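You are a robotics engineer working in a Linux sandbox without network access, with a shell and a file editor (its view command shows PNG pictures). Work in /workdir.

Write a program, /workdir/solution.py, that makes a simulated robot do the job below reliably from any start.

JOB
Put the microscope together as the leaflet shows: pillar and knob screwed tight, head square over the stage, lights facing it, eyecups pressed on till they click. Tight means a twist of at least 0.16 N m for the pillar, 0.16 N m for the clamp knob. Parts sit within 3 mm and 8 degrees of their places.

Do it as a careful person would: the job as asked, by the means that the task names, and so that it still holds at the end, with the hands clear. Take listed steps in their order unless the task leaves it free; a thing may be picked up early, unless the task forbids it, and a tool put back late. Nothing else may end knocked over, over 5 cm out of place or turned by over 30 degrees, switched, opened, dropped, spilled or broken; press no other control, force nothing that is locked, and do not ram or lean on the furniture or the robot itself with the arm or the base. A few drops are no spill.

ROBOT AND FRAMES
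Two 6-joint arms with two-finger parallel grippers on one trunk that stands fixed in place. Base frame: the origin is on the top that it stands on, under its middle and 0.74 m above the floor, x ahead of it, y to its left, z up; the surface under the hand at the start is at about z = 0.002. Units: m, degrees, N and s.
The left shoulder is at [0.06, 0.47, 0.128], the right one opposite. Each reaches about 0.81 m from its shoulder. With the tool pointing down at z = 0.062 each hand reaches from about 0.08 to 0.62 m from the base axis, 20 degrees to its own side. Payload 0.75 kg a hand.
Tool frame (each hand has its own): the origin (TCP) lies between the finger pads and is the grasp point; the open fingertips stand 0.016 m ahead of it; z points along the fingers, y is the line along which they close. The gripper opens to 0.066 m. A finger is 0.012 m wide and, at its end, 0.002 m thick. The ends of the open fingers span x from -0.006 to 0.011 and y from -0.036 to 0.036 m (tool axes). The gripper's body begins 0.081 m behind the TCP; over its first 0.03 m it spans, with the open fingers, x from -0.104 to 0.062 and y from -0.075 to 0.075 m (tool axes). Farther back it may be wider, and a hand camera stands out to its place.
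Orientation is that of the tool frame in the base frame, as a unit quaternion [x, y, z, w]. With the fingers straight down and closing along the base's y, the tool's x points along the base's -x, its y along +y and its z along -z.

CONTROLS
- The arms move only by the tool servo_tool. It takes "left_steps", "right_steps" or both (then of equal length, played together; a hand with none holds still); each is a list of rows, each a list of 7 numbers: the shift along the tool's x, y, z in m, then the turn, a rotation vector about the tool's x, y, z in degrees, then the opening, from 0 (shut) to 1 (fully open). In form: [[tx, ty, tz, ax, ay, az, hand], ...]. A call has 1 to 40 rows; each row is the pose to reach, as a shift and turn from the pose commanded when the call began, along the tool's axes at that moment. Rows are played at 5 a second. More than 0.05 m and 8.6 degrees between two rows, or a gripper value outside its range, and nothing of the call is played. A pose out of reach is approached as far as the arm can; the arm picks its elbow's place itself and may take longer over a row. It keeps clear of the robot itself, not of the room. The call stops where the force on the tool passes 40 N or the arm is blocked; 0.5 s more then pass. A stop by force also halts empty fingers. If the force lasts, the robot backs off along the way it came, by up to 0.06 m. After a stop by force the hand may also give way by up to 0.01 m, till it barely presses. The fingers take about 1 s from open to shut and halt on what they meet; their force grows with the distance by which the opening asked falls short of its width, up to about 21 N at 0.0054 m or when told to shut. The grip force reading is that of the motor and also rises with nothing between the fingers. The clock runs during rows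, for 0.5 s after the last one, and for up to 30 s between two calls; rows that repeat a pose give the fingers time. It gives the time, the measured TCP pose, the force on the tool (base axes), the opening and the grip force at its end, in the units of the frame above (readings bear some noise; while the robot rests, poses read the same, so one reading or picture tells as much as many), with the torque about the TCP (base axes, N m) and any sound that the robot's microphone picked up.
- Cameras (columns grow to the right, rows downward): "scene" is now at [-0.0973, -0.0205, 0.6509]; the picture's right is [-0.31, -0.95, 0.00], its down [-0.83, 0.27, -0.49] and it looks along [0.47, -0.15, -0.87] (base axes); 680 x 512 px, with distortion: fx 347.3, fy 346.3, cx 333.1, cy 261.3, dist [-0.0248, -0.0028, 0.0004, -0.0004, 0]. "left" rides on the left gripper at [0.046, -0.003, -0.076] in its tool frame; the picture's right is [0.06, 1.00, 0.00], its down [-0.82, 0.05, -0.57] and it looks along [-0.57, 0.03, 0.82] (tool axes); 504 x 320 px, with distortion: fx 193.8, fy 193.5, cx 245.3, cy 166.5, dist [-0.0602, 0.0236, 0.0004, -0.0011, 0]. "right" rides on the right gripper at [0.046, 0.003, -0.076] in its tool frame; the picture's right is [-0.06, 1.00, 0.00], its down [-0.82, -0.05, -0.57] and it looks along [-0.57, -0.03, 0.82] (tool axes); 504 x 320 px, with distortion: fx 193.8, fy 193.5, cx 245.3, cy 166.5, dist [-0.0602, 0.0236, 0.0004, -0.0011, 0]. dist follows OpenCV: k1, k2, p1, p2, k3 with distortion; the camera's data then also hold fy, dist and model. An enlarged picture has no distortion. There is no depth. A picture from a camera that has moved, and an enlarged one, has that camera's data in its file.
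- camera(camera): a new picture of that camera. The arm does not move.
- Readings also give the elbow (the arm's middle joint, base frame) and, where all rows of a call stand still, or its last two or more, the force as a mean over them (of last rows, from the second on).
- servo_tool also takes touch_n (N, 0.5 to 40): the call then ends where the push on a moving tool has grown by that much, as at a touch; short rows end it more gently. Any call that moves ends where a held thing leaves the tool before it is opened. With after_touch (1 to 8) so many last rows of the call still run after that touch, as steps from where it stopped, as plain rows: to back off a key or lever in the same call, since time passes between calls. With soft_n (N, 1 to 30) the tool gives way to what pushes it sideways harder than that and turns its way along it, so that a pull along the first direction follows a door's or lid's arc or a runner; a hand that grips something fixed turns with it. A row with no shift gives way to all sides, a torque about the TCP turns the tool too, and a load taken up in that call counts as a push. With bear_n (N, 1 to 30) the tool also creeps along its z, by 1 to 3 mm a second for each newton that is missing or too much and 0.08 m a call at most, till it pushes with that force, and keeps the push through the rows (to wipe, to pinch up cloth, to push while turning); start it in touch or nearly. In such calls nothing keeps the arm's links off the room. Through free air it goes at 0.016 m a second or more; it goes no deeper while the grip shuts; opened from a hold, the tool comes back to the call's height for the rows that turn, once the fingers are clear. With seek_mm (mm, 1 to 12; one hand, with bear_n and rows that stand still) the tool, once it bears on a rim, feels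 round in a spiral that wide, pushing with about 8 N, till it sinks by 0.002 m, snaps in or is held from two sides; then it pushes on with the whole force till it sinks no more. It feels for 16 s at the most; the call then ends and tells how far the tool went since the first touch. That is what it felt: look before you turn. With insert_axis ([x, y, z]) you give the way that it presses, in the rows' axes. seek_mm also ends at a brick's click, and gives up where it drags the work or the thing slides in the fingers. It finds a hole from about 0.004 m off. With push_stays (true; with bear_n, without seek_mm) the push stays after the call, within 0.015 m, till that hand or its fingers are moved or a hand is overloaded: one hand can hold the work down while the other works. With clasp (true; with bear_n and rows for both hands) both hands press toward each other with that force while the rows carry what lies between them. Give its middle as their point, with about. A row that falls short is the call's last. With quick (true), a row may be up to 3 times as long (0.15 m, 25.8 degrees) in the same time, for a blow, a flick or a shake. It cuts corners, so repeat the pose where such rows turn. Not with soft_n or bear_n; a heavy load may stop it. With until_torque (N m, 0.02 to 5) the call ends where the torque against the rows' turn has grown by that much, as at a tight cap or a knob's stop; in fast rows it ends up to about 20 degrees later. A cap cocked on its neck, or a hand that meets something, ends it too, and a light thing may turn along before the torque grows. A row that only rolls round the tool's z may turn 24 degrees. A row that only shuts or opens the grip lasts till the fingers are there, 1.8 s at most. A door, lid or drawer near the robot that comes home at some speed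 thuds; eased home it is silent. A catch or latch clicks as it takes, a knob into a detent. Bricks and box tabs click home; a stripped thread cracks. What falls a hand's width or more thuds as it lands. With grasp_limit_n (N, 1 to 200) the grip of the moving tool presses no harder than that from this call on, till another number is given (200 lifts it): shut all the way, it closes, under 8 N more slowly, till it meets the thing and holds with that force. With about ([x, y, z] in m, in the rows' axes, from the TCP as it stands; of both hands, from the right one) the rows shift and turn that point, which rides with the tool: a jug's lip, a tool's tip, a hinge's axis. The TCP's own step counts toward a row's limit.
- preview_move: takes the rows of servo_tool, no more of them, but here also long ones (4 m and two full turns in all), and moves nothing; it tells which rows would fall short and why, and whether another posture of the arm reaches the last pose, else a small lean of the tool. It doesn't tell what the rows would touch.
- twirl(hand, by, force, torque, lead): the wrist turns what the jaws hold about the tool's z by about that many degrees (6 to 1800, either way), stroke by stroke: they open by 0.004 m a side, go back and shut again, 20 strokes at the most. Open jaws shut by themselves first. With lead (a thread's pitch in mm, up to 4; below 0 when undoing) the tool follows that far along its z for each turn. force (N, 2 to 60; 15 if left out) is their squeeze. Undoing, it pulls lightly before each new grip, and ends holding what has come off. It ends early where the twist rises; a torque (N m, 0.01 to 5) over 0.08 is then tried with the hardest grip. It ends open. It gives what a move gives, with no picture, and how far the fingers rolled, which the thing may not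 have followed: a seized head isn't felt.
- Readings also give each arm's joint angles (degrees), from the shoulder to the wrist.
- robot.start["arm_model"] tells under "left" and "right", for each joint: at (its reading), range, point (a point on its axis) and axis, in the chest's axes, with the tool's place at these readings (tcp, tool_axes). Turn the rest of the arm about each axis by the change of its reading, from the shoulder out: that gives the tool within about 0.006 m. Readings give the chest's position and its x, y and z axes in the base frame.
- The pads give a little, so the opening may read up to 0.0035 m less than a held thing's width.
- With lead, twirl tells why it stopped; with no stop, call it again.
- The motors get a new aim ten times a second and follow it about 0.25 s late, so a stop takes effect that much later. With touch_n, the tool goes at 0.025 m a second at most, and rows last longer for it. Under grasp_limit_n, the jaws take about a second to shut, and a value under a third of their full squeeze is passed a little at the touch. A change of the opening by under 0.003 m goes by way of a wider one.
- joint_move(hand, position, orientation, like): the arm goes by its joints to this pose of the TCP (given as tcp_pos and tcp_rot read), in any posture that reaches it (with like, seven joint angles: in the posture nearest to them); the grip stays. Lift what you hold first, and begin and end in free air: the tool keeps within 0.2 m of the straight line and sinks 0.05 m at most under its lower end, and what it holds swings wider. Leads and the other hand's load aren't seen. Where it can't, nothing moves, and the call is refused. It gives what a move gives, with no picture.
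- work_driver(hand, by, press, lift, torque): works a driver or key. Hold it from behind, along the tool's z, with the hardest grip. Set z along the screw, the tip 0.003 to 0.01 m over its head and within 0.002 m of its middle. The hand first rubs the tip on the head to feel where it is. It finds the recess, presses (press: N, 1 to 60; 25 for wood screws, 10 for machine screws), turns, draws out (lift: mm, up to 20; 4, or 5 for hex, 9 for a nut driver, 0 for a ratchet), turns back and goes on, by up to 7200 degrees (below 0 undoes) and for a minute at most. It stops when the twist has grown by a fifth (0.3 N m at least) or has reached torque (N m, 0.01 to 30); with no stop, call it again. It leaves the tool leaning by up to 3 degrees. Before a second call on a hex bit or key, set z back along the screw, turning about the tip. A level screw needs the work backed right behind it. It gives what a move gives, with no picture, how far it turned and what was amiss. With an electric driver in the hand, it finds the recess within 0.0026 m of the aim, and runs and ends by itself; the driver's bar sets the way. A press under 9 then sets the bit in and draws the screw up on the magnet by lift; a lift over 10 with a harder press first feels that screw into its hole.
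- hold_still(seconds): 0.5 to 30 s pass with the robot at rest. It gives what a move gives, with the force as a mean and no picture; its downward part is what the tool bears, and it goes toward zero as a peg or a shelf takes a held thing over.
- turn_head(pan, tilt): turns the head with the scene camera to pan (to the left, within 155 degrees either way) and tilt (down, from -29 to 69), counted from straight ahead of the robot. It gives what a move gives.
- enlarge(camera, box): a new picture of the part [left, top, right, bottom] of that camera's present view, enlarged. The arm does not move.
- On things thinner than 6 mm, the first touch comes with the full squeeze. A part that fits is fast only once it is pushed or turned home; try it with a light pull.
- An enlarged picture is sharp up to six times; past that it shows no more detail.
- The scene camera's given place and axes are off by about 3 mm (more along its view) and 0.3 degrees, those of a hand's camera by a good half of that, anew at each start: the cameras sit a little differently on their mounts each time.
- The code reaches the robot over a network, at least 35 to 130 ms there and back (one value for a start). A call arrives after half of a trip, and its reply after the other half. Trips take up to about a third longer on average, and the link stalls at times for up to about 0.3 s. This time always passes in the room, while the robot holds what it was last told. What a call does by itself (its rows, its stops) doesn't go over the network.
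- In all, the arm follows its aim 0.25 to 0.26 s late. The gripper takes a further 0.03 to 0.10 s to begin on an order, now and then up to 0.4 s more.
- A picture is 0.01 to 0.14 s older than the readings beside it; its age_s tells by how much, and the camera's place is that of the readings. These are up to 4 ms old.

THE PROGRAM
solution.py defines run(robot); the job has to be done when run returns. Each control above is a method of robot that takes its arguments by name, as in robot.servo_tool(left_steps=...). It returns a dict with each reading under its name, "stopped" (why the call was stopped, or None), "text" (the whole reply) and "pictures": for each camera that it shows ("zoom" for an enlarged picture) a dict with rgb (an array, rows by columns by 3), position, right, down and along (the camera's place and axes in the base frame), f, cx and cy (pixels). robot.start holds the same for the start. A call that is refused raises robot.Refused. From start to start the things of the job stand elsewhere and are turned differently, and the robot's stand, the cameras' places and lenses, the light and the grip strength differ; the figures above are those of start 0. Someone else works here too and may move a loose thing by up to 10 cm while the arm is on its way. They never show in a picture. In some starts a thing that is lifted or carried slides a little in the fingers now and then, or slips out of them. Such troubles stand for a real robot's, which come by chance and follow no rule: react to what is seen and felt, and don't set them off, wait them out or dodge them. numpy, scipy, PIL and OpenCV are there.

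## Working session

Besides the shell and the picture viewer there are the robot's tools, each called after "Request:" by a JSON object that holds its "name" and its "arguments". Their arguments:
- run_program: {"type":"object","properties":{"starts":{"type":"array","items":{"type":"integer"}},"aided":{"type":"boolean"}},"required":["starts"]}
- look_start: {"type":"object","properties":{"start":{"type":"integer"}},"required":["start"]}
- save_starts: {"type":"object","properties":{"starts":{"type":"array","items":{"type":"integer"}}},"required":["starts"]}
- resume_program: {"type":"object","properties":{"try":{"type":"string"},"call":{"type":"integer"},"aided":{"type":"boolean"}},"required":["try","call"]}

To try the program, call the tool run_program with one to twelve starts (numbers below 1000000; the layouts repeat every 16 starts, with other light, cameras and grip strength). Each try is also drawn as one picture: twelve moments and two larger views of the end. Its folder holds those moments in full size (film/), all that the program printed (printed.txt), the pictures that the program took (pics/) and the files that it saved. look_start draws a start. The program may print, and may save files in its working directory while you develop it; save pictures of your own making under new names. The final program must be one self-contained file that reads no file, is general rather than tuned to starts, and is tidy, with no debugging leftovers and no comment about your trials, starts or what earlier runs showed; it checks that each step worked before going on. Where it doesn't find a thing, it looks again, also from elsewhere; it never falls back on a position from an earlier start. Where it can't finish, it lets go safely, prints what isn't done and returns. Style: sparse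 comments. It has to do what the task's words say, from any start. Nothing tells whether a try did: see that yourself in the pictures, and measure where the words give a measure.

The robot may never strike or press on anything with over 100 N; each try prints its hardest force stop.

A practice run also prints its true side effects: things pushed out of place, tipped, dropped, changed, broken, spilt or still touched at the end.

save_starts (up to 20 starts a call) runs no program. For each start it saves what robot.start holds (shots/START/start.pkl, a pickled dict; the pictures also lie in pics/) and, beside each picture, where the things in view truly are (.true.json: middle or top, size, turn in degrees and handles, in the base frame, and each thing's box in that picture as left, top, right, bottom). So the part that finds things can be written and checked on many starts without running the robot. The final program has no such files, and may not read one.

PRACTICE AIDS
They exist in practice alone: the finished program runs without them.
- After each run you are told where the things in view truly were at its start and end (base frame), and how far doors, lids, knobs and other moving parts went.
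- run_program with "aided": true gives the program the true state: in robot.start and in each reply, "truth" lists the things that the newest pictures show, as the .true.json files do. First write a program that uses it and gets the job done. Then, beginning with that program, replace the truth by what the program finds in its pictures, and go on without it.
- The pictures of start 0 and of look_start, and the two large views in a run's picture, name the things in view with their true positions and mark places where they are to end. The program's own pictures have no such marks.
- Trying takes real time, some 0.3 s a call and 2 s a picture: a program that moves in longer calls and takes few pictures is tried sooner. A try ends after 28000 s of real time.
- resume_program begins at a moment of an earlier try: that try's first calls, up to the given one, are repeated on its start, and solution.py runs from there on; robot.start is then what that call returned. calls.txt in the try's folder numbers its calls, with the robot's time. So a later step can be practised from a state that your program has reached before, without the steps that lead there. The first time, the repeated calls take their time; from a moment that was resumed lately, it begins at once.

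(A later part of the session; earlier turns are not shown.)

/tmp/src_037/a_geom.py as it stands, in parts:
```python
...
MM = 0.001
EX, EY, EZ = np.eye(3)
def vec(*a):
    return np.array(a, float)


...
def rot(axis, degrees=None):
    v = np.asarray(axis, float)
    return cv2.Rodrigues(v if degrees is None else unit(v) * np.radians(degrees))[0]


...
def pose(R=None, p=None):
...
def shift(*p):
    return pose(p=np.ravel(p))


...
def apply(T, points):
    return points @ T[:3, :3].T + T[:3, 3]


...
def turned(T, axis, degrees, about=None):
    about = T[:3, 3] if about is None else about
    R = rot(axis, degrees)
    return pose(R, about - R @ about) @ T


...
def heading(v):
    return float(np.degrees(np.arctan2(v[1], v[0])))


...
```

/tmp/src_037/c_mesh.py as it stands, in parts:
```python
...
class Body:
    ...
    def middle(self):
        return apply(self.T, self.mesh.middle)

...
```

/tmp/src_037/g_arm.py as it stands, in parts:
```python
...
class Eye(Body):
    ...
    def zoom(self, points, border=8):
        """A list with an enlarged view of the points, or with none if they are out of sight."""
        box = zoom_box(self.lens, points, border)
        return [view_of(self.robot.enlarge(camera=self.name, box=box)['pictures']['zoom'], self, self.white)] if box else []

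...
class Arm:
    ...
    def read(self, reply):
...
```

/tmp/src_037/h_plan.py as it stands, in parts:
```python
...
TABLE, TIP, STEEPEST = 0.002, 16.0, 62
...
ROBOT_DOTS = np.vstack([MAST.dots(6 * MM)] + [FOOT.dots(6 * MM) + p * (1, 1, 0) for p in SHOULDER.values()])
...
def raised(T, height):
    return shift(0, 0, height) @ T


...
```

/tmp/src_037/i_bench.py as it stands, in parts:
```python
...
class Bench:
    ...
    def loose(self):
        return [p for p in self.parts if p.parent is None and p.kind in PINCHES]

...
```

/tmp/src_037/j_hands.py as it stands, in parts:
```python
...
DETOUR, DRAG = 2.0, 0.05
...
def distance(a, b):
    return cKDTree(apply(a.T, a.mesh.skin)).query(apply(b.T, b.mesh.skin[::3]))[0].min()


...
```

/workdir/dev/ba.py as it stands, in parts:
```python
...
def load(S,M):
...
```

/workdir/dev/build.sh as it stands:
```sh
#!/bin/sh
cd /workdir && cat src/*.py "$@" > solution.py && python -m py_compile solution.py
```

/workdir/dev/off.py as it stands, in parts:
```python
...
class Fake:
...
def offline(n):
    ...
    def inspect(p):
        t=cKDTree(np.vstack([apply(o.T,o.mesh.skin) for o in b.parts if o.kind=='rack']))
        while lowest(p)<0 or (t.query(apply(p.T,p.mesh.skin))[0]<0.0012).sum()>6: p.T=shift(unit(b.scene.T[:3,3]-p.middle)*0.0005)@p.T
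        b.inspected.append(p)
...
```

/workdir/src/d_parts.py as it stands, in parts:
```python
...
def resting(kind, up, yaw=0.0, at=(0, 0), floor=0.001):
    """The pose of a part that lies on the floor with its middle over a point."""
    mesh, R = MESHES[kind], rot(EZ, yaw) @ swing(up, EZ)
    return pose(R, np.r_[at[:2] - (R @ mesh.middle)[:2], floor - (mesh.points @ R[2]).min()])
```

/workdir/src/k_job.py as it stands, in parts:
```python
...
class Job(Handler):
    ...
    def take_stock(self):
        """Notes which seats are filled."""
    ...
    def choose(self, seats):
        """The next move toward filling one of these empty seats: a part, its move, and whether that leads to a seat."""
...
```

Request:
{"name": "run_program", "arguments": {"starts": [128,129,130,131,132,133,134,135,136,137,138,139]}}

```text
start 128: the program ran to its end; ended at 944 s after 765 calls; force stops 0; side effects: none; picture: runs/037_start128/film.png
truly, at the start (base frame, m): microscope base middle [0.345, -0.195, 0.019], turned -90.0 degrees; gooseneck light middle [0.256, -0.064, 0.011], turned 39.0 degrees; gooseneck light middle [0.307, -0.017, 0.015], turned 171.0 degrees; stage plate middle [0.093, -0.092, 0.004], turned 170.0 degrees; focus bracket middle [0.333, -0.456, 0.025], turned 123.0 degrees; microscope head middle [0.15, -0.322, 0.052], turned 162.0 degrees; eyepiece middle [0.456, -0.302, 0.022], turned 15.0 degrees; eyepiece middle [0.56, -0.412, 0.022], turned 26.0 degrees; pillar middle [0.299, -0.092, 0.076], turned -88.0 degrees; clamp knob middle [0.371, 0.036, 0.014], turned -83.0 degrees; eyecup middle [0.447, 0.041, 0.012], turned -33.0 degrees; eyecup middle [0.238, 0.095, 0.012], turned -125.0 degrees; peg rack middle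 [0.339, -0.04, 0.013], turned -93.0 degrees; earphone jack middle [0.308, 0.175, 0.016], turned -90.0 degrees; phone camera middle [0.354, 0.175, 0.016], turned -90.0 degrees; sim card middle [0.26, 0.187, 0.013], turned -90.0 degrees
truly, at the end (base frame, m): microscope base middle [0.345, -0.195, 0.019], turned -90.0 degrees; gooseneck light middle [0.31, -0.241, 0.057], turned 90.0 degrees; gooseneck light middle [0.31, -0.15, 0.057], turned -90.0 degrees; stage plate middle [0.31, -0.195, 0.025], turned 78.0 degrees; focus bracket middle [0.352, -0.195, 0.141], turned -90.0 degrees; microscope head middle [0.31, -0.195, 0.159], turned 89.0 degrees; eyepiece middle [0.309, -0.226, 0.211], turned -34.0 degrees; eyepiece middle [0.31, -0.164, 0.211], turned 117.0 degrees; pillar middle [0.407, -0.195, 0.098], turned 71.0 degrees; clamp knob middle [0.407, -0.195, 0.176], turned 1.0 degrees; eyecup middle [0.309, -0.226, 0.234], turned -70.0 degrees; eyecup middle [0.309, -0.164, 0.234], turned -100.0 degrees; keypad middle [0.308, 0.54, 0.015], turned -87.0 degrees; torch module middle [0.26, 0.313, 0.016], turned -90.0 degrees; black patch lead middle [0.336, -0.635, 0.003]; earpiece middle [0.354, 0.311, 0.015], turned -90.0 degrees
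Setback: the plate is not where it was.
The microscope is put together.

start 129: the program ran to its end; ended at 886 s after 716 calls; force stops 0; side effects: none; picture: runs/037_start129/film.png
truly, at the start (base frame, m): microscope base middle [0.297, -0.187, 0.019], turned 91.0 degrees; gooseneck light middle [0.348, -0.005, 0.009], turned 14.0 degrees; gooseneck light middle [0.308, 0.096, 0.008], turned 72.0 degrees; stage plate middle [0.097, -0.048, 0.004], turned 169.0 degrees; focus bracket middle [0.447, -0.479, 0.025], turned -55.0 degrees; microscope head middle [0.214, -0.362, 0.054], turned -3.0 degrees; eyepiece middle [0.453, -0.154, 0.022], turned -67.0 degrees; eyepiece middle [0.41, -0.298, 0.022], turned -154.0 degrees; pillar middle [0.086, -0.066, 0.082], turned -10.0 degrees; clamp knob middle [0.385, 0.044, 0.014], turned -95.0 degrees; eyecup middle [0.456, -0.369, 0.012], turned 153.0 degrees; eyecup middle [0.446, 0.037, 0.012], turned 147.0 degrees; phone camera middle [0.354, 0.175, 0.016], turned -90.0 degrees; earphone jack middle [0.308, 0.175, 0.016], turned -90.0 degrees; peg rack middle [0.353, -0.055, 0.013], turned -91.0 degrees; sim card middle [0.26, 0.187, 0.013], turned -90.0 degrees
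truly, at the end (base frame, m): microscope base middle [0.296, -0.188, 0.019], turned 92.0 degrees; gooseneck light middle [0.332, -0.232, 0.057], turned 92.0 degrees; gooseneck light middle [0.33, -0.142, 0.057], turned -88.0 degrees; stage plate middle [0.332, -0.187, 0.025], turned -151.0 degrees; focus bracket middle [0.29, -0.188, 0.141], turned 91.0 degrees; microscope head middle [0.331, -0.187, 0.159], turned 91.0 degrees; eyepiece middle [0.333, -0.218, 0.211], turned -97.0 degrees; eyepiece middle [0.331, -0.157, 0.211], turned -18.0 degrees; pillar middle [0.234, -0.19, 0.098], turned 91.0 degrees; clamp knob middle [0.234, -0.19, 0.176], turned -17.0 degrees; eyecup middle [0.332, -0.157, 0.234], turned -172.0 degrees; eyecup middle [0.333, -0.218, 0.234], turned -64.0 degrees; keypad middle [0.308, 0.54, 0.015], turned -87.0 degrees; torch module middle [0.26, 0.313, 0.016], turned -90.0 degrees; black patch lead middle [0.336, -0.635, 0.003]; earpiece middle [0.354, 0.311, 0.015], turned -90.0 degrees
Setback: the plate is not where it was.
The microscope is put together.

start 130: the program ran to its end; ended at 809 s after 648 calls; force stops 0; side effects: none; picture: runs/037_start130/film.png
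truly, at the start (base frame, m): microscope base middle [0.252, -0.19, 0.019], turned -88.0 degrees; gooseneck light middle [0.39, 0.076, 0.009], turned 50.0 degrees; gooseneck light middle [0.49, 0.093, 0.009], turned -2.0 degrees; stage plate middle [0.253, 0.077, 0.006], turned -7.0 degrees; focus bracket middle [0.297, -0.471, 0.025], turned 73.0 degrees; microscope head middle [0.33, -0.36, 0.054], turned 20.0 degrees; eyepiece middle [0.415, -0.03, 0.022], turned 61.0 degrees; eyepiece middle [0.226, -0.362, 0.022], turned 126.0 degrees; pillar middle [0.347, 0.141, 0.076], turned 72.0 degrees; clamp knob middle [0.079, -0.234, 0.012], turned 140.0 degrees; eyecup middle [0.357, -0.075, 0.012], turned -84.0 degrees; eyecup middle [0.078, -0.164, 0.01], turned 20.0 degrees; leaflet middle [0.531, 0.42, 0.135], turned -90.0 degrees; back cover middle [0.352, 0.34, 0.008], turned -2.0 degrees; leaflet middle [0.518, -0.287, 0.135], turned -89.0 degrees; keypad middle [0.208, 0.54, 0.015], turned -87.0 degrees
truly, at the end (base frame, m): microscope base middle [0.252, -0.191, 0.019], turned -89.0 degrees; gooseneck light middle [0.216, -0.146, 0.057], turned -89.0 degrees; gooseneck light middle [0.218, -0.237, 0.057], turned 91.0 degrees; stage plate middle [0.217, -0.192, 0.025], turned -21.0 degrees; focus bracket middle [0.258, -0.191, 0.141], turned -89.0 degrees; microscope head middle [0.216, -0.192, 0.159], turned 92.0 degrees; eyepiece middle [0.216, -0.223, 0.211], turned 139.0 degrees; eyepiece middle [0.214, -0.161, 0.211], turned 114.0 degrees; pillar middle [0.314, -0.189, 0.098], turned -164.0 degrees; clamp knob middle [0.313, -0.189, 0.176], turned -78.0 degrees; eyecup middle [0.215, -0.223, 0.234], turned -90.0 degrees; eyecup middle [0.213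, -0.161, 0.234], turned 31.0 degrees; keypad middle [0.208, 0.54, 0.015], turned -87.0 degrees; black patch lead middle [0.236, -0.635, 0.003]; earpiece middle [0.254, 0.311, 0.015], turned -90.0 degrees; black banana plug middle [0.359, -0.613, 0.005], turned -90.0 degrees
The microscope is put together.

start 131: the program ran to its end; ended at 850 s after 715 calls; force stops 0; side effects: none; picture: runs/037_start131/film.png
truly, at the start (base frame, m): microscope base middle [0.345, -0.174, 0.019], turned -92.0 degrees; gooseneck light middle [0.219, -0.364, 0.008], turned 165.0 degrees; gooseneck light middle [0.429, -0.028, 0.009], turned 99.0 degrees; stage plate middle [0.181, 0.063, 0.005], turned -176.0 degrees; focus bracket middle [0.429, -0.438, 0.025], turned -22.0 degrees; microscope head middle [0.314, -0.31, 0.054], turned -1.0 degrees; eyepiece middle [0.469, -0.317, 0.022], turned 40.0 degrees; eyepiece middle [0.404, -0.308, 0.022], turned -171.0 degrees; pillar middle [0.191, -0.194, 0.074], turned 172.0 degrees; clamp knob middle [0.501, -0.057, 0.014], turned 179.0 degrees; eyecup middle [0.491, -0.199, 0.012], turned -54.0 degrees; eyecup middle [0.433, 0.04, 0.012], turned 5.0 degrees; peg rack middle [0.335, -0.045, 0.013], turned -90.0 degrees; earphone jack middle [0.308, 0.175, 0.016], turned -90.0 degrees; phone camera middle [0.354, 0.175, 0.016], turned -90.0 degrees; sim card middle [0.26, 0.187, 0.013], turned -90.0 degrees
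truly, at the end (base frame, m): microscope base middle [0.346, -0.176, 0.019], turned -94.0 degrees; gooseneck light middle [0.314, -0.129, 0.057], turned -93.0 degrees; gooseneck light middle [0.307, -0.22, 0.057], turned 87.0 degrees; stage plate middle [0.311, -0.175, 0.025], turned -109.0 degrees; focus bracket middle [0.352, -0.176, 0.141], turned -95.0 degrees; microscope head middle [0.31, -0.173, 0.159], turned 86.0 degrees; eyepiece middle [0.311, -0.142, 0.211], turned 47.0 degrees; eyepiece middle [0.307, -0.204, 0.211], turned -161.0 degrees; pillar middle [0.407, -0.181, 0.098], turned -82.0 degrees; clamp knob middle [0.407, -0.181, 0.176], turned 69.0 degrees; eyecup middle [0.306, -0.204, 0.234], turned 31.0 degrees; eyecup middle [0.31, -0.142, 0.234], turned -140.0 degrees; keypad middle [0.308, 0.54, 0.015], turned -87.0 degrees; black patch lead middle [0.336, -0.635, 0.003]; torch module middle [0.26, 0.313, 0.016], turned -90.0 degrees; earpiece middle [0.354, 0.311, 0.015], turned -90.0 degrees
The microscope is put together.

start 132: the program ran to its end; ended at 728 s after 600 calls; force stops 0; side effects: none; picture: runs/037_start132/film.png
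truly, at the start (base frame, m): microscope base middle [0.216, -0.178, 0.018], turned -100.0 degrees; gooseneck light middle [0.415, -0.124, 0.01], turned -17.0 degrees; gooseneck light middle [0.198, -0.039, 0.008], turned -135.0 degrees; stage plate middle [0.378, -0.188, 0.006], turned 159.0 degrees; focus bracket middle [0.256, -0.45, 0.025], turned 131.0 degrees; microscope head middle [0.462, -0.332, 0.054], turned -131.0 degrees; eyepiece middle [0.183, -0.298, 0.02], turned 175.0 degrees; eyepiece middle [0.487, -0.458, 0.022], turned 96.0 degrees; pillar middle [0.493, -0.139, 0.076], turned -168.0 degrees; clamp knob middle [0.327, 0.038, 0.014], turned -30.0 degrees; eyecup middle [0.432, 0.112, 0.012], turned -119.0 degrees; eyecup middle [0.374, -0.11, 0.012], turned 0.0 degrees; keypad middle [0.308, 0.54, 0.015], turned -87.0 degrees; back cover middle [0.452, 0.34, 0.008], turned -2.0 degrees; earpiece middle [0.354, 0.311, 0.015], turned -90.0 degrees; leaflet middle [0.631, 0.42, 0.135], turned -90.0 degrees
truly, at the end (base frame, m): microscope base middle [0.217, -0.18, 0.018], turned -101.0 degrees; gooseneck light middle [0.173, -0.218, 0.055], turned 80.0 degrees; gooseneck light middle [0.19, -0.128, 0.055], turned -101.0 degrees; stage plate middle [0.182, -0.173, 0.024], turned -103.0 degrees; focus bracket middle [0.221, -0.18, 0.14], turned -102.0 degrees; microscope head middle [0.18, -0.172, 0.158], turned -102.0 degrees; eyepiece middle [0.171, -0.202, 0.21], turned -138.0 degrees; eyepiece middle [0.185, -0.142, 0.21], turned 121.0 degrees; clamp knob middle [0.275, -0.191, 0.176], turned 114.0 degrees; eyecup middle [0.184, -0.142, 0.233], turned 156.0 degrees; eyecup middle [0.171, -0.202, 0.233], turned 72.0 degrees; keypad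 middle [0.308, 0.54, 0.015], turned -87.0 degrees; black patch lead middle [0.336, -0.635, 0.003]; torch module middle [0.26, 0.313, 0.016], turned -90.0 degrees; earpiece middle [0.354, 0.311, 0.015], turned -90.0 degrees; ribbed parts mat middle [0.308, 0.62, 0.008], turned -90.0 degrees
Setback: the knob is not where it was.
The microscope is put together.

start 133: the program ran to its end; ended at 757 s after 595 calls; force stops 0; side effects: none; picture: runs/037_start133/film.png
truly, at the start (base frame, m): microscope base middle [0.176, -0.2, 0.018], turned 79.0 degrees; gooseneck light middle [0.329, -0.092, 0.014], turned 122.0 degrees; gooseneck light middle [0.232, -0.07, 0.02], turned 76.0 degrees; stage plate middle [0.395, 0.047, 0.006], turned 66.0 degrees; focus bracket middle [0.397, -0.434, 0.025], turned 91.0 degrees; microscope head middle [0.37, -0.55, 0.052], turned -1.0 degrees; eyepiece middle [0.253, -0.34, 0.022], turned -149.0 degrees; eyepiece middle [0.352, -0.207, 0.022], turned -37.0 degrees; pillar middle [0.307, -0.365, 0.076], turned -13.0 degrees; clamp knob middle [0.298, 0.1, 0.014], turned 68.0 degrees; eyecup middle [0.216, 0.095, 0.011], turned -43.0 degrees; eyecup middle [0.461, -0.338, 0.012], turned -107.0 degrees; peg rack middle [0.284, -0.055, 0.013], turned -88.0 degrees; earphone jack middle [0.308, 0.175, 0.016], turned -90.0 degrees; phone camera middle [0.354, 0.175, 0.016], turned -90.0 degrees; sim card middle [0.26, 0.187, 0.013], turned -90.0 degrees
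truly, at the end (base frame, m): microscope base middle [0.174, -0.201, 0.018], turned 80.0 degrees; gooseneck light middle [0.2, -0.252, 0.056], turned 80.0 degrees; gooseneck light middle [0.215, -0.163, 0.056], turned -99.0 degrees; stage plate middle [0.208, -0.207, 0.025], turned 124.0 degrees; focus bracket middle [0.166, -0.201, 0.14], turned 80.0 degrees; microscope head middle [0.207, -0.208, 0.159], turned 80.0 degrees; eyepiece middle [0.201, -0.239, 0.211], turned -132.0 degrees; eyepiece middle [0.212, -0.178, 0.211], turned 126.0 degrees; pillar middle [0.112, -0.191, 0.096], turned -140.0 degrees; clamp knob middle [0.111, -0.191, 0.174], turned -27.0 degrees; eyecup middle [0.201, -0.239, 0.234], turned 3.0 degrees; eyecup middle [0.212, -0.178, 0.234], turned -99.0 degrees; black patch lead middle [0.336, -0.635, 0.003]; torch module middle [0.26, 0.313, 0.016], turned -90.0 degrees; earpiece middle [0.354, 0.311, 0.015], turned -90.0 degrees; ribbed parts mat middle [0.308, 0.62, 0.008], turned -90.0 degrees
The microscope is put together.

start 134: the program ran to its end; ended at 878 s after 741 calls; force stops 0; side effects: none; picture: runs/037_start134/film.png
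truly, at the start (base frame, m): microscope base middle [0.203, -0.191, 0.018], turned -101.0 degrees; gooseneck light middle [0.393, -0.046, 0.02], turned 158.0 degrees; gooseneck light middle [0.265, 0.021, 0.009], turned 109.0 degrees; stage plate middle [0.155, -0.035, 0.004], turned 26.0 degrees; focus bracket middle [0.245, -0.376, 0.025], turned -109.0 degrees; microscope head middle [0.404, -0.3, 0.054], turned 1.0 degrees; eyepiece middle [0.487, -0.078, 0.022], turned -29.0 degrees; eyepiece middle [0.463, -0.422, 0.022], turned 24.0 degrees; pillar middle [0.463, 0.189, 0.017], turned -177.0 degrees; clamp knob middle [0.278, 0.096, 0.014], turned -51.0 degrees; eyecup middle [0.391, 0.075, 0.012], turned -163.0 degrees; eyecup middle [0.392, -0.121, 0.012], turned 6.0 degrees; peg rack middle [0.336, -0.041, 0.013], turned -88.0 degrees; phone camera middle [0.354, 0.175, 0.016], turned -90.0 degrees; earphone jack middle [0.308, 0.175, 0.016], turned -90.0 degrees; sim card middle [0.26, 0.187, 0.013], turned -90.0 degrees
truly, at the end (base frame, m): microscope base middle [0.203, -0.193, 0.018], turned -102.0 degrees; gooseneck light middle [0.159, -0.23, 0.055], turned 78.0 degrees; gooseneck light middle [0.178, -0.141, 0.055], turned -102.0 degrees; stage plate middle [0.169, -0.186, 0.024], turned 16.0 degrees; focus bracket middle [0.208, -0.193, 0.14], turned -103.0 degrees; microscope head middle [0.167, -0.184, 0.158], turned 77.0 degrees; eyepiece middle [0.158, -0.214, 0.21], turned 68.0 degrees; eyepiece middle [0.172, -0.153, 0.21], turned 34.0 degrees; clamp knob middle [0.262, -0.205, 0.176], turned 109.0 degrees; eyecup middle [0.171, -0.153, 0.233], turned -79.0 degrees; eyecup middle [0.157, -0.214, 0.233], turned 76.0 degrees; keypad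 middle [0.308, 0.54, 0.015], turned -87.0 degrees; black patch lead middle [0.336, -0.635, 0.003]; torch module middle [0.26, 0.313, 0.016], turned -90.0 degrees; earpiece middle [0.354, 0.311, 0.015], turned -90.0 degrees; ribbed parts mat middle [0.308, 0.62, 0.008], turned -90.0 degrees
Setback: the eyepiece is not where it was.
Setback: the eyepiece is not where it was.
The microscope is put together.

start 135: the program ran to its end; ended at 860 s after 709 calls; force stops 0; side effects: none; picture: runs/037_start135/film.png
truly, at the start (base frame, m): microscope base middle [0.345, -0.195, 0.019], turned -90.0 degrees; gooseneck light middle [0.311, 0.098, 0.013], turned 177.0 degrees; gooseneck light middle [0.245, 0.191, 0.01], turned 38.0 degrees; stage plate middle [0.281, 0.099, 0.006], turned -105.0 degrees; focus bracket middle [0.385, -0.46, 0.025], turned 96.0 degrees; microscope head middle [0.301, -0.35, 0.054], turned -141.0 degrees; eyepiece middle [0.405, 0.034, 0.022], turned 10.0 degrees; eyepiece middle [0.491, -0.231, 0.022], turned -103.0 degrees; pillar middle [0.428, -0.085, 0.076], turned -117.0 degrees; clamp knob middle [0.135, 0.075, 0.012], turned 171.0 degrees; eyecup middle [0.466, -0.002, 0.012], turned -15.0 degrees; eyecup middle [0.395, 0.109, 0.011], turned 41.0 degrees; earphone jack middle [0.315, 0.206, 0.016], turned -93.0 degrees; phone camera middle [0.361, 0.204, 0.016], turned -93.0 degrees; peg rack middle [0.335, -0.045, 0.013], turned -90.0 degrees; sim card middle [0.268, 0.221, 0.013], turned -93.0 degrees
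truly, at the end (base frame, m): microscope base middle [0.346, -0.198, 0.019], turned -92.0 degrees; gooseneck light middle [0.312, -0.151, 0.057], turned -92.0 degrees; gooseneck light middle [0.309, -0.242, 0.057], turned 89.0 degrees; stage plate middle [0.31, -0.197, 0.025], turned 54.0 degrees; focus bracket middle [0.352, -0.197, 0.141], turned -92.0 degrees; microscope head middle [0.31, -0.196, 0.159], turned 87.0 degrees; eyepiece middle [0.308, -0.227, 0.211], turned -164.0 degrees; eyepiece middle [0.311, -0.165, 0.211], turned -85.0 degrees; pillar middle [0.407, -0.2, 0.098], turned 45.0 degrees; clamp knob middle [0.407, -0.2, 0.176], turned -40.0 degrees; eyecup middle [0.307, -0.227, 0.234], turned -66.0 degrees; eyecup middle [0.31, -0.165, 0.234], turned 113.0 degrees; keypad middle [0.308, 0.54, 0.015], turned -87.0 degrees; torch module middle [0.275, 0.347, 0.016], turned -93.0 degrees; black patch lead middle [0.336, -0.635, 0.003]; round loudspeaker middle [0.321, 0.301, 0.016], turned -93.0 degrees
The microscope is put together.

start 136: the program ran to its end; ended at 851 s after 694 calls; force stops 0; side effects: none; picture: runs/037_start136/film.png
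truly, at the start (base frame, m): microscope base middle [0.295, -0.168, 0.019], turned 91.0 degrees; gooseneck light middle [0.483, -0.142, 0.009], turned -88.0 degrees; gooseneck light middle [0.169, 0.108, 0.007], turned 165.0 degrees; stage plate middle [0.322, 0.062, 0.006], turned -180.0 degrees; focus bracket middle [0.24, -0.337, 0.025], turned -79.0 degrees; microscope head middle [0.433, -0.312, 0.054], turned -5.0 degrees; eyepiece middle [0.424, -0.382, 0.022], turned 112.0 degrees; eyepiece middle [0.396, -0.479, 0.022], turned 2.0 degrees; pillar middle [0.235, 0.123, 0.017], turned -31.0 degrees; clamp knob middle [0.446, 0.014, 0.014], turned 63.0 degrees; eyecup middle [0.443, 0.123, 0.012], turned 8.0 degrees; eyecup middle [0.438, -0.194, 0.012], turned -143.0 degrees; peg rack middle [0.251, -0.039, 0.013], turned -97.0 degrees; phone camera middle [0.354, 0.176, 0.016], turned -90.0 degrees; small shield can middle [0.354, 0.218, 0.012], turned -90.0 degrees; earphone jack middle [0.307, 0.209, 0.009], turned -48.0 degrees
truly, at the end (base frame, m): microscope base middle [0.294, -0.169, 0.019], turned 91.0 degrees; gooseneck light middle [0.331, -0.213, 0.057], turned 92.0 degrees; gooseneck light middle [0.328, -0.123, 0.057], turned -89.0 degrees; stage plate middle [0.329, -0.167, 0.025], turned -115.0 degrees; focus bracket middle [0.288, -0.168, 0.141], turned 92.0 degrees; microscope head middle [0.329, -0.167, 0.159], turned 91.0 degrees; eyepiece middle [0.33, -0.136, 0.211], turned 147.0 degrees; eyepiece middle [0.331, -0.198, 0.211], turned 15.0 degrees; pillar middle [0.232, -0.17, 0.098], turned 58.0 degrees; clamp knob middle [0.232, -0.17, 0.176], turned -132.0 degrees; eyecup middle [0.33, -0.136, 0.234], turned 128.0 degrees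; eyecup middle [0.332, -0.198, 0.234], turned -67.0 degrees; torch module middle [0.26, 0.314, 0.016], turned -90.0 degrees; black patch lead middle [0.336, -0.635, 0.003]; earpiece middle [0.354, 0.312, 0.015], turned -90.0 degrees; round loudspeaker middle [0.308, 0.27, 0.016], turned -90.0 degrees
Setback: the knob is not where it was.
The microscope is put together.

start 137: the program ran to its end; ended at 834 s after 712 calls; force stops 0; side effects: none; picture: runs/037_start137/film.png
truly, at the start (base frame, m): microscope base middle [0.31, -0.181, 0.019], turned -100.0 degrees; gooseneck light middle [0.216, 0.007, 0.009], turned -58.0 degrees; gooseneck light middle [0.5, -0.018, 0.01], turned -14.0 degrees; stage plate middle [0.131, 0.005, 0.004], turned -110.0 degrees; focus bracket middle [0.381, -0.435, 0.025], turned 75.0 degrees; microscope head middle [0.172, -0.342, 0.052], turned -20.0 degrees; eyepiece middle [0.22, -0.431, 0.022], turned -146.0 degrees; eyepiece middle [0.275, -0.34, 0.022], turned 31.0 degrees; pillar middle [0.458, 0.046, 0.076], turned 157.0 degrees; clamp knob middle [0.339, 0.044, 0.014], turned 161.0 degrees; eyecup middle [0.337, -0.307, 0.012], turned -101.0 degrees; eyecup middle [0.476, -0.304, 0.012], turned -156.0 degrees; keypad middle [0.308, 0.54, 0.015], turned -87.0 degrees; back cover middle [0.452, 0.34, 0.008], turned -2.0 degrees; leaflet middle [0.631, 0.42, 0.135], turned -90.0 degrees; earpiece middle [0.354, 0.311, 0.015], turned -90.0 degrees
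truly, at the end (base frame, m): microscope base middle [0.31, -0.183, 0.019], turned -102.0 degrees; gooseneck light middle [0.267, -0.221, 0.057], turned 78.0 degrees; gooseneck light middle [0.285, -0.131, 0.057], turned -104.0 degrees; stage plate middle [0.276, -0.176, 0.025], turned -99.0 degrees; focus bracket middle [0.316, -0.184, 0.141], turned -102.0 degrees; microscope head middle [0.275, -0.176, 0.159], turned 78.0 degrees; eyepiece middle [0.267, -0.206, 0.211], turned -149.0 degrees; eyepiece middle [0.281, -0.146, 0.212], turned 153.0 degrees; pillar middle [0.371, -0.195, 0.098], turned -146.0 degrees; clamp knob middle [0.371, -0.195, 0.176], turned -131.0 degrees; eyecup middle [0.267, -0.206, 0.234], turned 26.0 degrees; eyecup middle [0.28, -0.145, 0.234], turned -156.0 degrees; keypad middle [0.308, 0.54, 0.015], turned -87.0 degrees; torch module middle [0.26, 0.313, 0.016], turned -90.0 degrees; black patch lead middle [0.336, -0.635, 0.003]; earpiece middle [0.354, 0.311, 0.015], turned -90.0 degrees
Setback: the light has slipped.
Setback: the eyepiece is not where it was.
The microscope is put together.

start 138: the program ran to its end; ended at 913 s after 712 calls; force stops 0; side effects: none; picture: runs/037_start138/film.png
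truly, at the start (base frame, m): microscope base middle [0.345, -0.195, 0.019], turned -90.0 degrees; gooseneck light middle [0.259, -0.106, 0.017], turned -106.0 degrees; gooseneck light middle [0.482, 0.005, 0.009], turned -120.0 degrees; stage plate middle [0.132, 0.021, 0.004], turned 66.0 degrees; focus bracket middle [0.341, -0.486, 0.025], turned 88.0 degrees; microscope head middle [0.315, -0.37, 0.054], turned 178.0 degrees; eyepiece middle [0.432, -0.314, 0.022], turned -7.0 degrees; eyepiece middle [0.443, -0.415, 0.022], turned 133.0 degrees; pillar middle [0.184, -0.143, 0.074], turned -46.0 degrees; clamp knob middle [0.197, 0.107, 0.012], turned 163.0 degrees; eyecup middle [0.425, 0.051, 0.012], turned -129.0 degrees; eyecup middle [0.256, 0.024, 0.012], turned -74.0 degrees; peg rack middle [0.35, -0.056, 0.013], turned -96.0 degrees; earphone jack middle [0.308, 0.175, 0.016], turned -90.0 degrees; sim card middle [0.26, 0.187, 0.013], turned -90.0 degrees; vibration motor middle [0.308, 0.219, 0.015], turned -90.0 degrees
truly, at the end (base frame, m): microscope base middle [0.346, -0.199, 0.019], turned -93.0 degrees; gooseneck light middle [0.309, -0.242, 0.057], turned 87.0 degrees; gooseneck light middle [0.313, -0.152, 0.057], turned -94.0 degrees; stage plate middle [0.311, -0.197, 0.025], turned 28.0 degrees; focus bracket middle [0.353, -0.199, 0.141], turned -93.0 degrees; microscope head middle [0.311, -0.197, 0.159], turned -93.0 degrees; eyepiece middle [0.308, -0.228, 0.211], turned -42.0 degrees; eyepiece middle [0.311, -0.166, 0.211], turned -104.0 degrees; pillar middle [0.408, -0.202, 0.098], turned 128.0 degrees; clamp knob middle [0.408, -0.202, 0.176], turned -82.0 degrees; eyecup middle [0.307, -0.228, 0.234], turned -108.0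 degrees; eyecup middle [0.311, -0.166, 0.234], turned -115.0 degrees; keypad middle [0.308, 0.54, 0.015], turned -87.0 degrees; black patch lead middle [0.336, -0.635, 0.003]; torch module middle [0.26, 0.313, 0.016], turned -90.0 degrees; display middle [0.308, 0.62, 0.015], turned -94.0 degrees
Setback: the plate is not where it was.
The microscope is put together.

start 139: the program ran to its end; ended at 900 s after 699 calls; force stops 0; side effects: none; picture: runs/037_start139/film.png
truly, at the start (base frame, m): microscope base middle [0.35, -0.192, 0.019], turned -91.0 degrees; gooseneck light middle [0.465, 0.11, 0.009], turned 117.0 degrees; gooseneck light middle [0.159, 0.021, 0.008], turned 113.0 degrees; stage plate middle [0.14, 0.045, 0.004], turned -26.0 degrees; focus bracket middle [0.339, -0.513, 0.025], turned -160.0 degrees; microscope head middle [0.199, -0.35, 0.053], turned 164.0 degrees; eyepiece middle [0.491, -0.13, 0.022], turned 118.0 degrees; eyepiece middle [0.292, -0.324, 0.022], turned -132.0 degrees; pillar middle [0.28, 0.06, 0.076], turned -161.0 degrees; clamp knob middle [0.349, 0.044, 0.014], turned -135.0 degrees; eyecup middle [0.365, -0.331, 0.012], turned 27.0 degrees; eyecup middle [0.475, -0.026, 0.012], turned 84.0 degrees; phone camera middle [0.354, 0.175, 0.016], turned -90.0 degrees; earphone jack middle [0.308, 0.175, 0.016], turned -90.0 degrees; sim card middle [0.26, 0.187, 0.013], turned -90.0 degrees; small shield can middle [0.354, 0.217, 0.012], turned -90.0 degrees
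truly, at the end (base frame, m): microscope base middle [0.35, -0.194, 0.019], turned -93.0 degrees; gooseneck light middle [0.313, -0.238, 0.057], turned 88.0 degrees; gooseneck light middle [0.318, -0.147, 0.057], turned -93.0 degrees; stage plate middle [0.316, -0.193, 0.025], turned 14.0 degrees; focus bracket middle [0.357, -0.194, 0.141], turned -93.0 degrees; microscope head middle [0.315, -0.191, 0.159], turned -95.0 degrees; eyepiece middle [0.316, -0.16, 0.211], turned -160.0 degrees; eyepiece middle [0.311, -0.222, 0.211], turned -68.0 degrees; pillar middle [0.412, -0.197, 0.098], turned 136.0 degrees; clamp knob middle [0.412, -0.197, 0.176], turned 8.0 degrees; eyecup middle [0.311, -0.222, 0.234], turned 55.0 degrees; eyecup middle [0.316, -0.16, 0.234], turned 39.0 degrees; torch module middle [0.26, 0.313, 0.016], turned -90.0 degrees; black patch lead middle [0.336, -0.635, 0.003]; earpiece middle [0.354, 0.311, 0.015], turned -90.0 degrees; round loudspeaker middle [0.308, 0.269, 0.016], turned -90.0 degrees
The microscope is put together.
```

```bash
cd /workdir && cp solution.py /workdir/dev/solution_037.py
```

```text
(no output)
```

View /workdir/runs/037_start137/film.png

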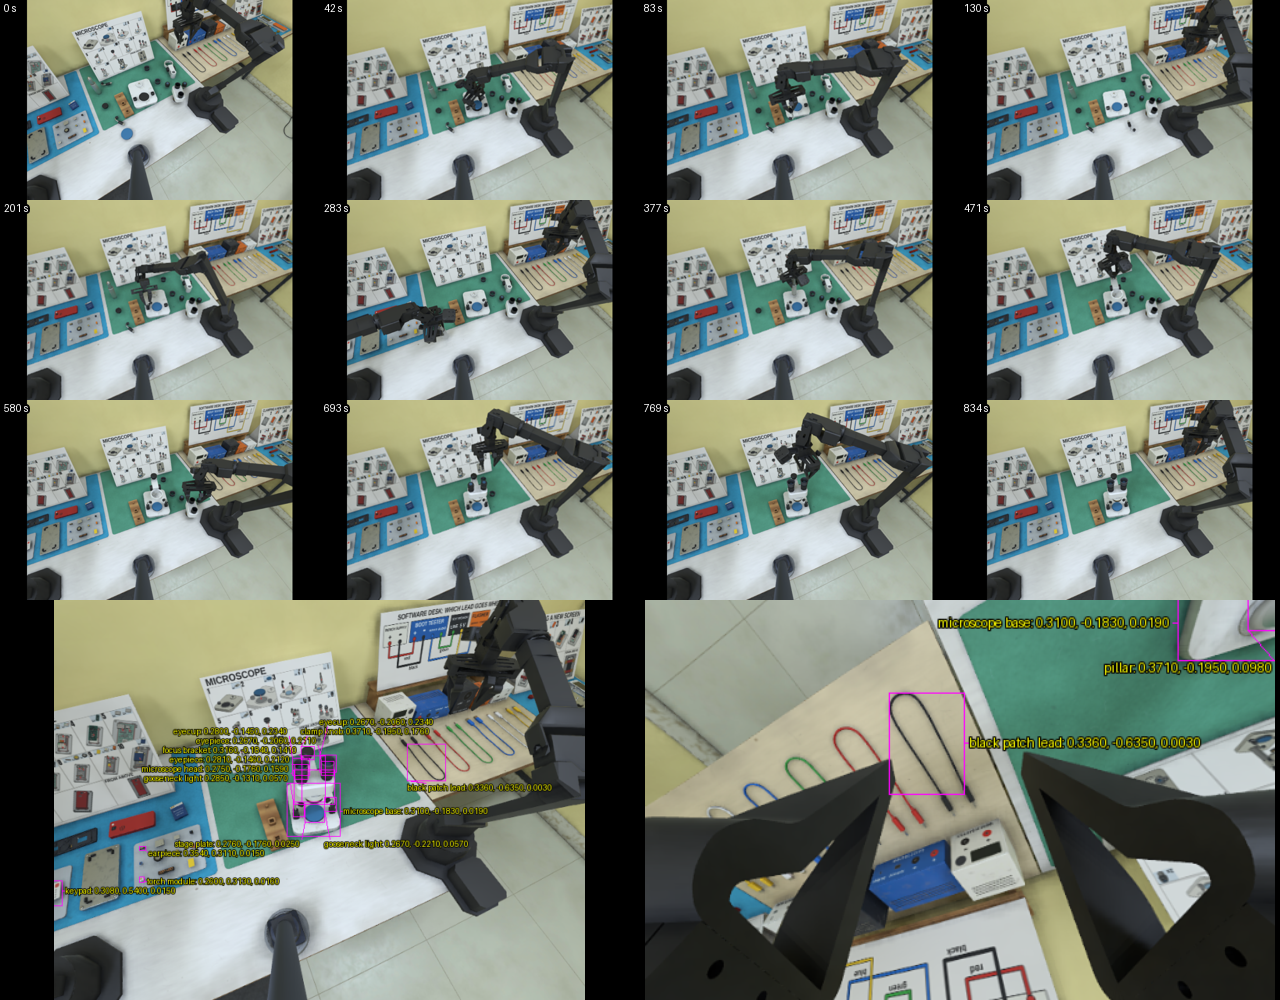

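```bash
cd /workdir && ls runs/037_start128/pics | tail -24 | tr '\n' ' '; python - <<'EOF'
import cv2,glob,numpy as np,json
ims=[]
for s,c in ((128,(0.33,-0.195,0.15)),(138,(0.33,-0.197,0.15)),(129,(0.31,-0.187,0.15)),(139,(0.335,-0.191,0.15))):
    best=None
    for f in sorted(glob.glob(f'/workdir/runs/037_start{s}/pics/*zoom.json'))[-30:]:
        j=json.load(open(f)); im=cv2.imread(f[:-5]+'.png')
        if j['position'][2]<0.6: continue
        d=np.array(c)-j['position']; F=j.get('f',j.get('fx')); z=d@j['along']; u=F*(d@j['right'])/z+j['cx']; v=F*(d@j['down'])/z+j['cy']
        m=min(u,v,im.shape[1]-u,im.shape[0]-v)/F
        if best is None or m>best[0]: best=(m,im,u,v,F/z)
    _,im,u,v,k=best; r=int(0.09*k); im=cv2.copyMakeBorder(im,r,r,r,r,0); ims.append(cv2.resize(im[int(v):int(v)+2*r,int(u):int(u)+2*r],(330,330)))
cv2.imwrite('/tmp/a.png',np.hstack(ims))
EOF
```

```text
792_zoom.json 792_zoom.png 793_zoom.json 793_zoom.png 796_scene.json 796_scene.png 797_zoom.json 797_zoom.png 798_zoom.json 798_zoom.png 799_zoom.json 799_zoom.png 800_zoom.json 800_zoom.png 801_zoom.json 801_zoom.png 802_zoom.json 802_zoom.png 803_zoom.json 803_zoom.png 804_zoom.json 804_zoom.png 805_zoom.json 805_zoom.png 
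```

View /tmp/a.png

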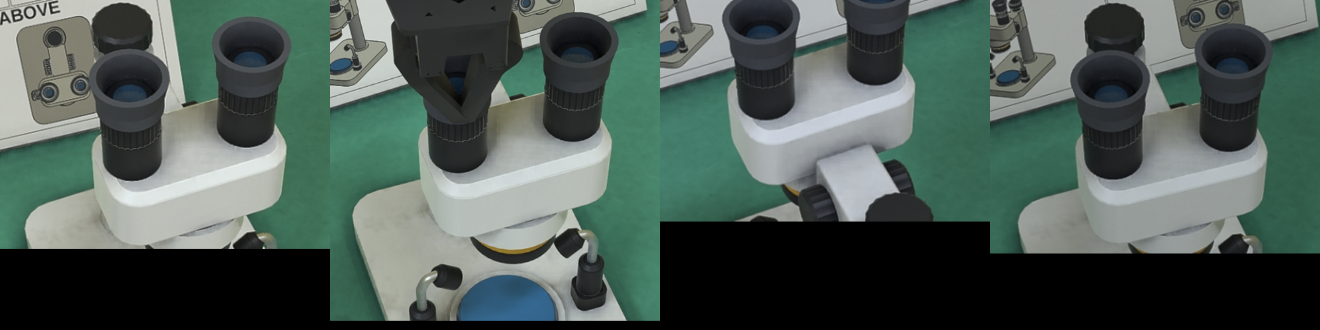

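```bash
cd /workdir && cat > dev/t_synth.py <<'EOF'
exec(open('/workdir/dev/off.py').read())
NS=[n for n in range(16) if n!=9]
LAY={n:pickle.load(open(f'/workdir/dev/layout{n}.pkl','rb'))['parts'] for n in NS}
def synth(seed):
    r=np.random.default_rng(seed); b=offline(int(r.choice(NS)))
    rack=next(p for p in b.parts if p.kind=='rack'); plate=next(p for p in b.parts if p.kind=='plate')
    for p in b.parts:
        if p.kind=='light': b.inspect(p)
    group=lambda h:[h]+[p for p in b.parts if p.kind in('light','pillar') and distance(p,h)<0.004]
    done=group(rack); pg=[p for p in group(plate) if p not in done]
    def clear(ps):
        t=cKDTree(np.vstack([b.walls,ROBOT_DOTS]+[apply(o.T,o.mesh.skin) for o in done])[:,:2] if False else np.vstack([b.walls,ROBOT_DOTS]+[apply(o.T,o.mesh.skin) for o in done]))
        flat=cKDTree(np.vstack([apply(o.T,o.mesh.skin) for o in done])[:,:2])
        return all(t.query(apply(p.T,p.mesh.skin))[0].min()>0.012 and flat.query(apply(p.T,p.mesh.skin)[:,:2])[0].min()>(0.004 if p.kind=='light' else 0.015) for p in ps)
    for p in [b.base,plate]+[p for p in b.parts if p not in done+pg and p is not b.base]:
        ps=pg if p is plate else [p]; T0=[q.T for q in ps]; m0=p.middle
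        for k in range(500):
            src=[T for kind,T in LAY[int(r.choice(NS))] if kind==p.kind]; T=src[r.integers(len(src))]
            at=apply(T,p.mesh.middle)+np.r_[r.normal(size=2)*(0.012 if p is b.base else 0.02+k*1e-4),0]
            if p is b.base: p.T=resting('base',EZ,-90+r.uniform(-13,13)+180*(r.random()<0.35),at,TABLE)
            elif p is plate:
                a=r.uniform(0,360)
                for q,A in zip(ps,T0): q.T=shift((at-m0)*(1,1,0))@turned(A,EZ,a,m0)
            else:
                up=[vec(-.07,1,.02),vec(-.07,-1,.02),vec(-.96,0,.28)][r.choice(3,p=[.42,.42,.16])] if p.kind=='light' else EZ if T[2,2]>.9 else EX
                p.T=resting(p.kind,up,r.uniform(0,360),at,TABLE)
            if clear(ps): break
        done+=ps
    return b
def play(b):
    out=[]
    for k in range(26):
        b.take_stock()
        for s in b.seats: s.locked=bool(s.part)
        op=[seats for seats in b.steps if not all(s.fast for s in seats)]
        if not op: return k,out
        seats=[s for s in op[0] if not s.part]
        where=' '.join(f'({p.middle[0]:.2f},{p.middle[1]:.2f})' for p in b.loose() if p.kind==seats[0].kind)
        try: p,m,d=b.choose(seats)
        except Trouble as e: return k,out+[f'FAIL {e} {where}']
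        if not m.arm: return k,out+[f'FAIL DRAG {p.kind} {where}']
        if not d or m.cost>5: out.append(f"{p.kind}({p.middle[0]:.2f},{p.middle[1]:.2f}){m.cost:.0f}{m.arm.side[0]}"+('' if d else '>'))
        p.T=raised(m.end,-2*MM*d); b.latest=p
        if p.kind=='light' and not d and p.T[2,2]>.9: p.T=raised(p.T,-2*MM); out[-1]+='P'
        elif p.kind=='light' and not d:
            u=p.T[2,:3]
            if u[0]>-0.9:
                T=p.T@pose(rot(EZ,heading(u)-90*np.sign(u[1]))); p.T=resting('light',vec(-.07,np.sign(u[1]),.02),0,p.middle,TABLE); p.T=turned(p.T,EZ,heading(T[:3,2])-heading(p.T[:3,2]),p.middle)
    return k,out+['FAIL LOOP']
if len(sys.argv)>1 and sys.argv[0].endswith('t_synth.py'):
    for n in eval(sys.argv[1]):
        t0=time.process_time(); b=synth(n); base=f'base({b.base.middle[0]:.2f},{b.base.middle[1]:.2f},{heading(b.base.T[:3,0]):.0f})'
        k,out=play(b); print(n,base,f'{k} moves {time.process_time()-t0:.0f}s',' '.join(out),flush=True)
EOF
mkdir -p /workdir/dev/out; nohup nice -n 19 python dev/t_synth.py "range(0,200,2)" > dev/out/s0.txt 2>&1 &
nohup nice -n 19 python dev/t_synth.py "range(1,200,2)" > dev/out/s1.txt 2>&1 &
sleep 100; cat dev/out/s?.txt; dev/build.sh dev/hook.py; tail -25 dev/hook.py
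```

```text
0 base(0.34,-0.19,-103) 13 moves 23s light(0.36,0.20)1l> eyecup(0.50,-0.00)1l>
2 base(0.33,-0.18,-101) 17 moves 50s light(0.48,0.08)1l> light(0.44,-0.02)1r> pillar(0.26,0.08)0l> knob(0.30,0.11)0l> eyecup(0.41,0.09)0l> eyecup(0.44,0.14)0l>
1 base(0.34,-0.23,91) 16 moves 45s light(0.51,0.05)1l> light(0.14,0.00)1r> light(0.12,-0.24)4r>P head(0.18,-0.38)7r eyecup(0.43,0.09)0l> eyecup(0.43,0.14)0l>
3 base(0.27,-0.19,92) 14 moves 23s light(0.43,-0.11)0r> pillar(0.47,0.18)4l> eyecup(0.42,0.03)0l>
    class P(pickle.Pickler):
        def persistent_id(self, o):
            if isinstance(o, Spy): return ('robot',)
            if isinstance(o, Mesh): return ('mesh', [k for k, m in ALL_MESHES.items() if m is o][0])
            if isinstance(o, type) and o.__name__ in globals() and globals()[o.__name__] is o and o.__module__ == Bench.__module__: return ('cls', o.__name__)
    with open(f'{name}_{Spy.n}.pkl', 'wb') as f: P(f).dump(bench)
def load(robot, path):
    class U(pickle.Unpickler):
        def persistent_load(self, p): return robot if p[0] == 'robot' else ALL_MESHES[p[1]] if p[0] == 'mesh' else globals()[p[1]]
    path = glob.glob('/workdir/runs/' + path)[0]
    b = U(open(path, 'rb')).load(); Spy.n = int(path.split('_')[-1][:-4])
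    r = robot.hold_still(seconds=0.5)
    for arm in b.arms.values(): old = arm.q; arm.read(r); arm.aim = arm.aim + arm.q - old
    return b
RESUME = None
_run = run
def run(robot):
    robot = Spy(robot)
    try:
        if RESUME:
            job = load(robot, RESUME); job.assemble(); job.leave()
        else: _run(robot)
    except Exception:
        log(traceback.format_exc()); raise
    log('END')
```

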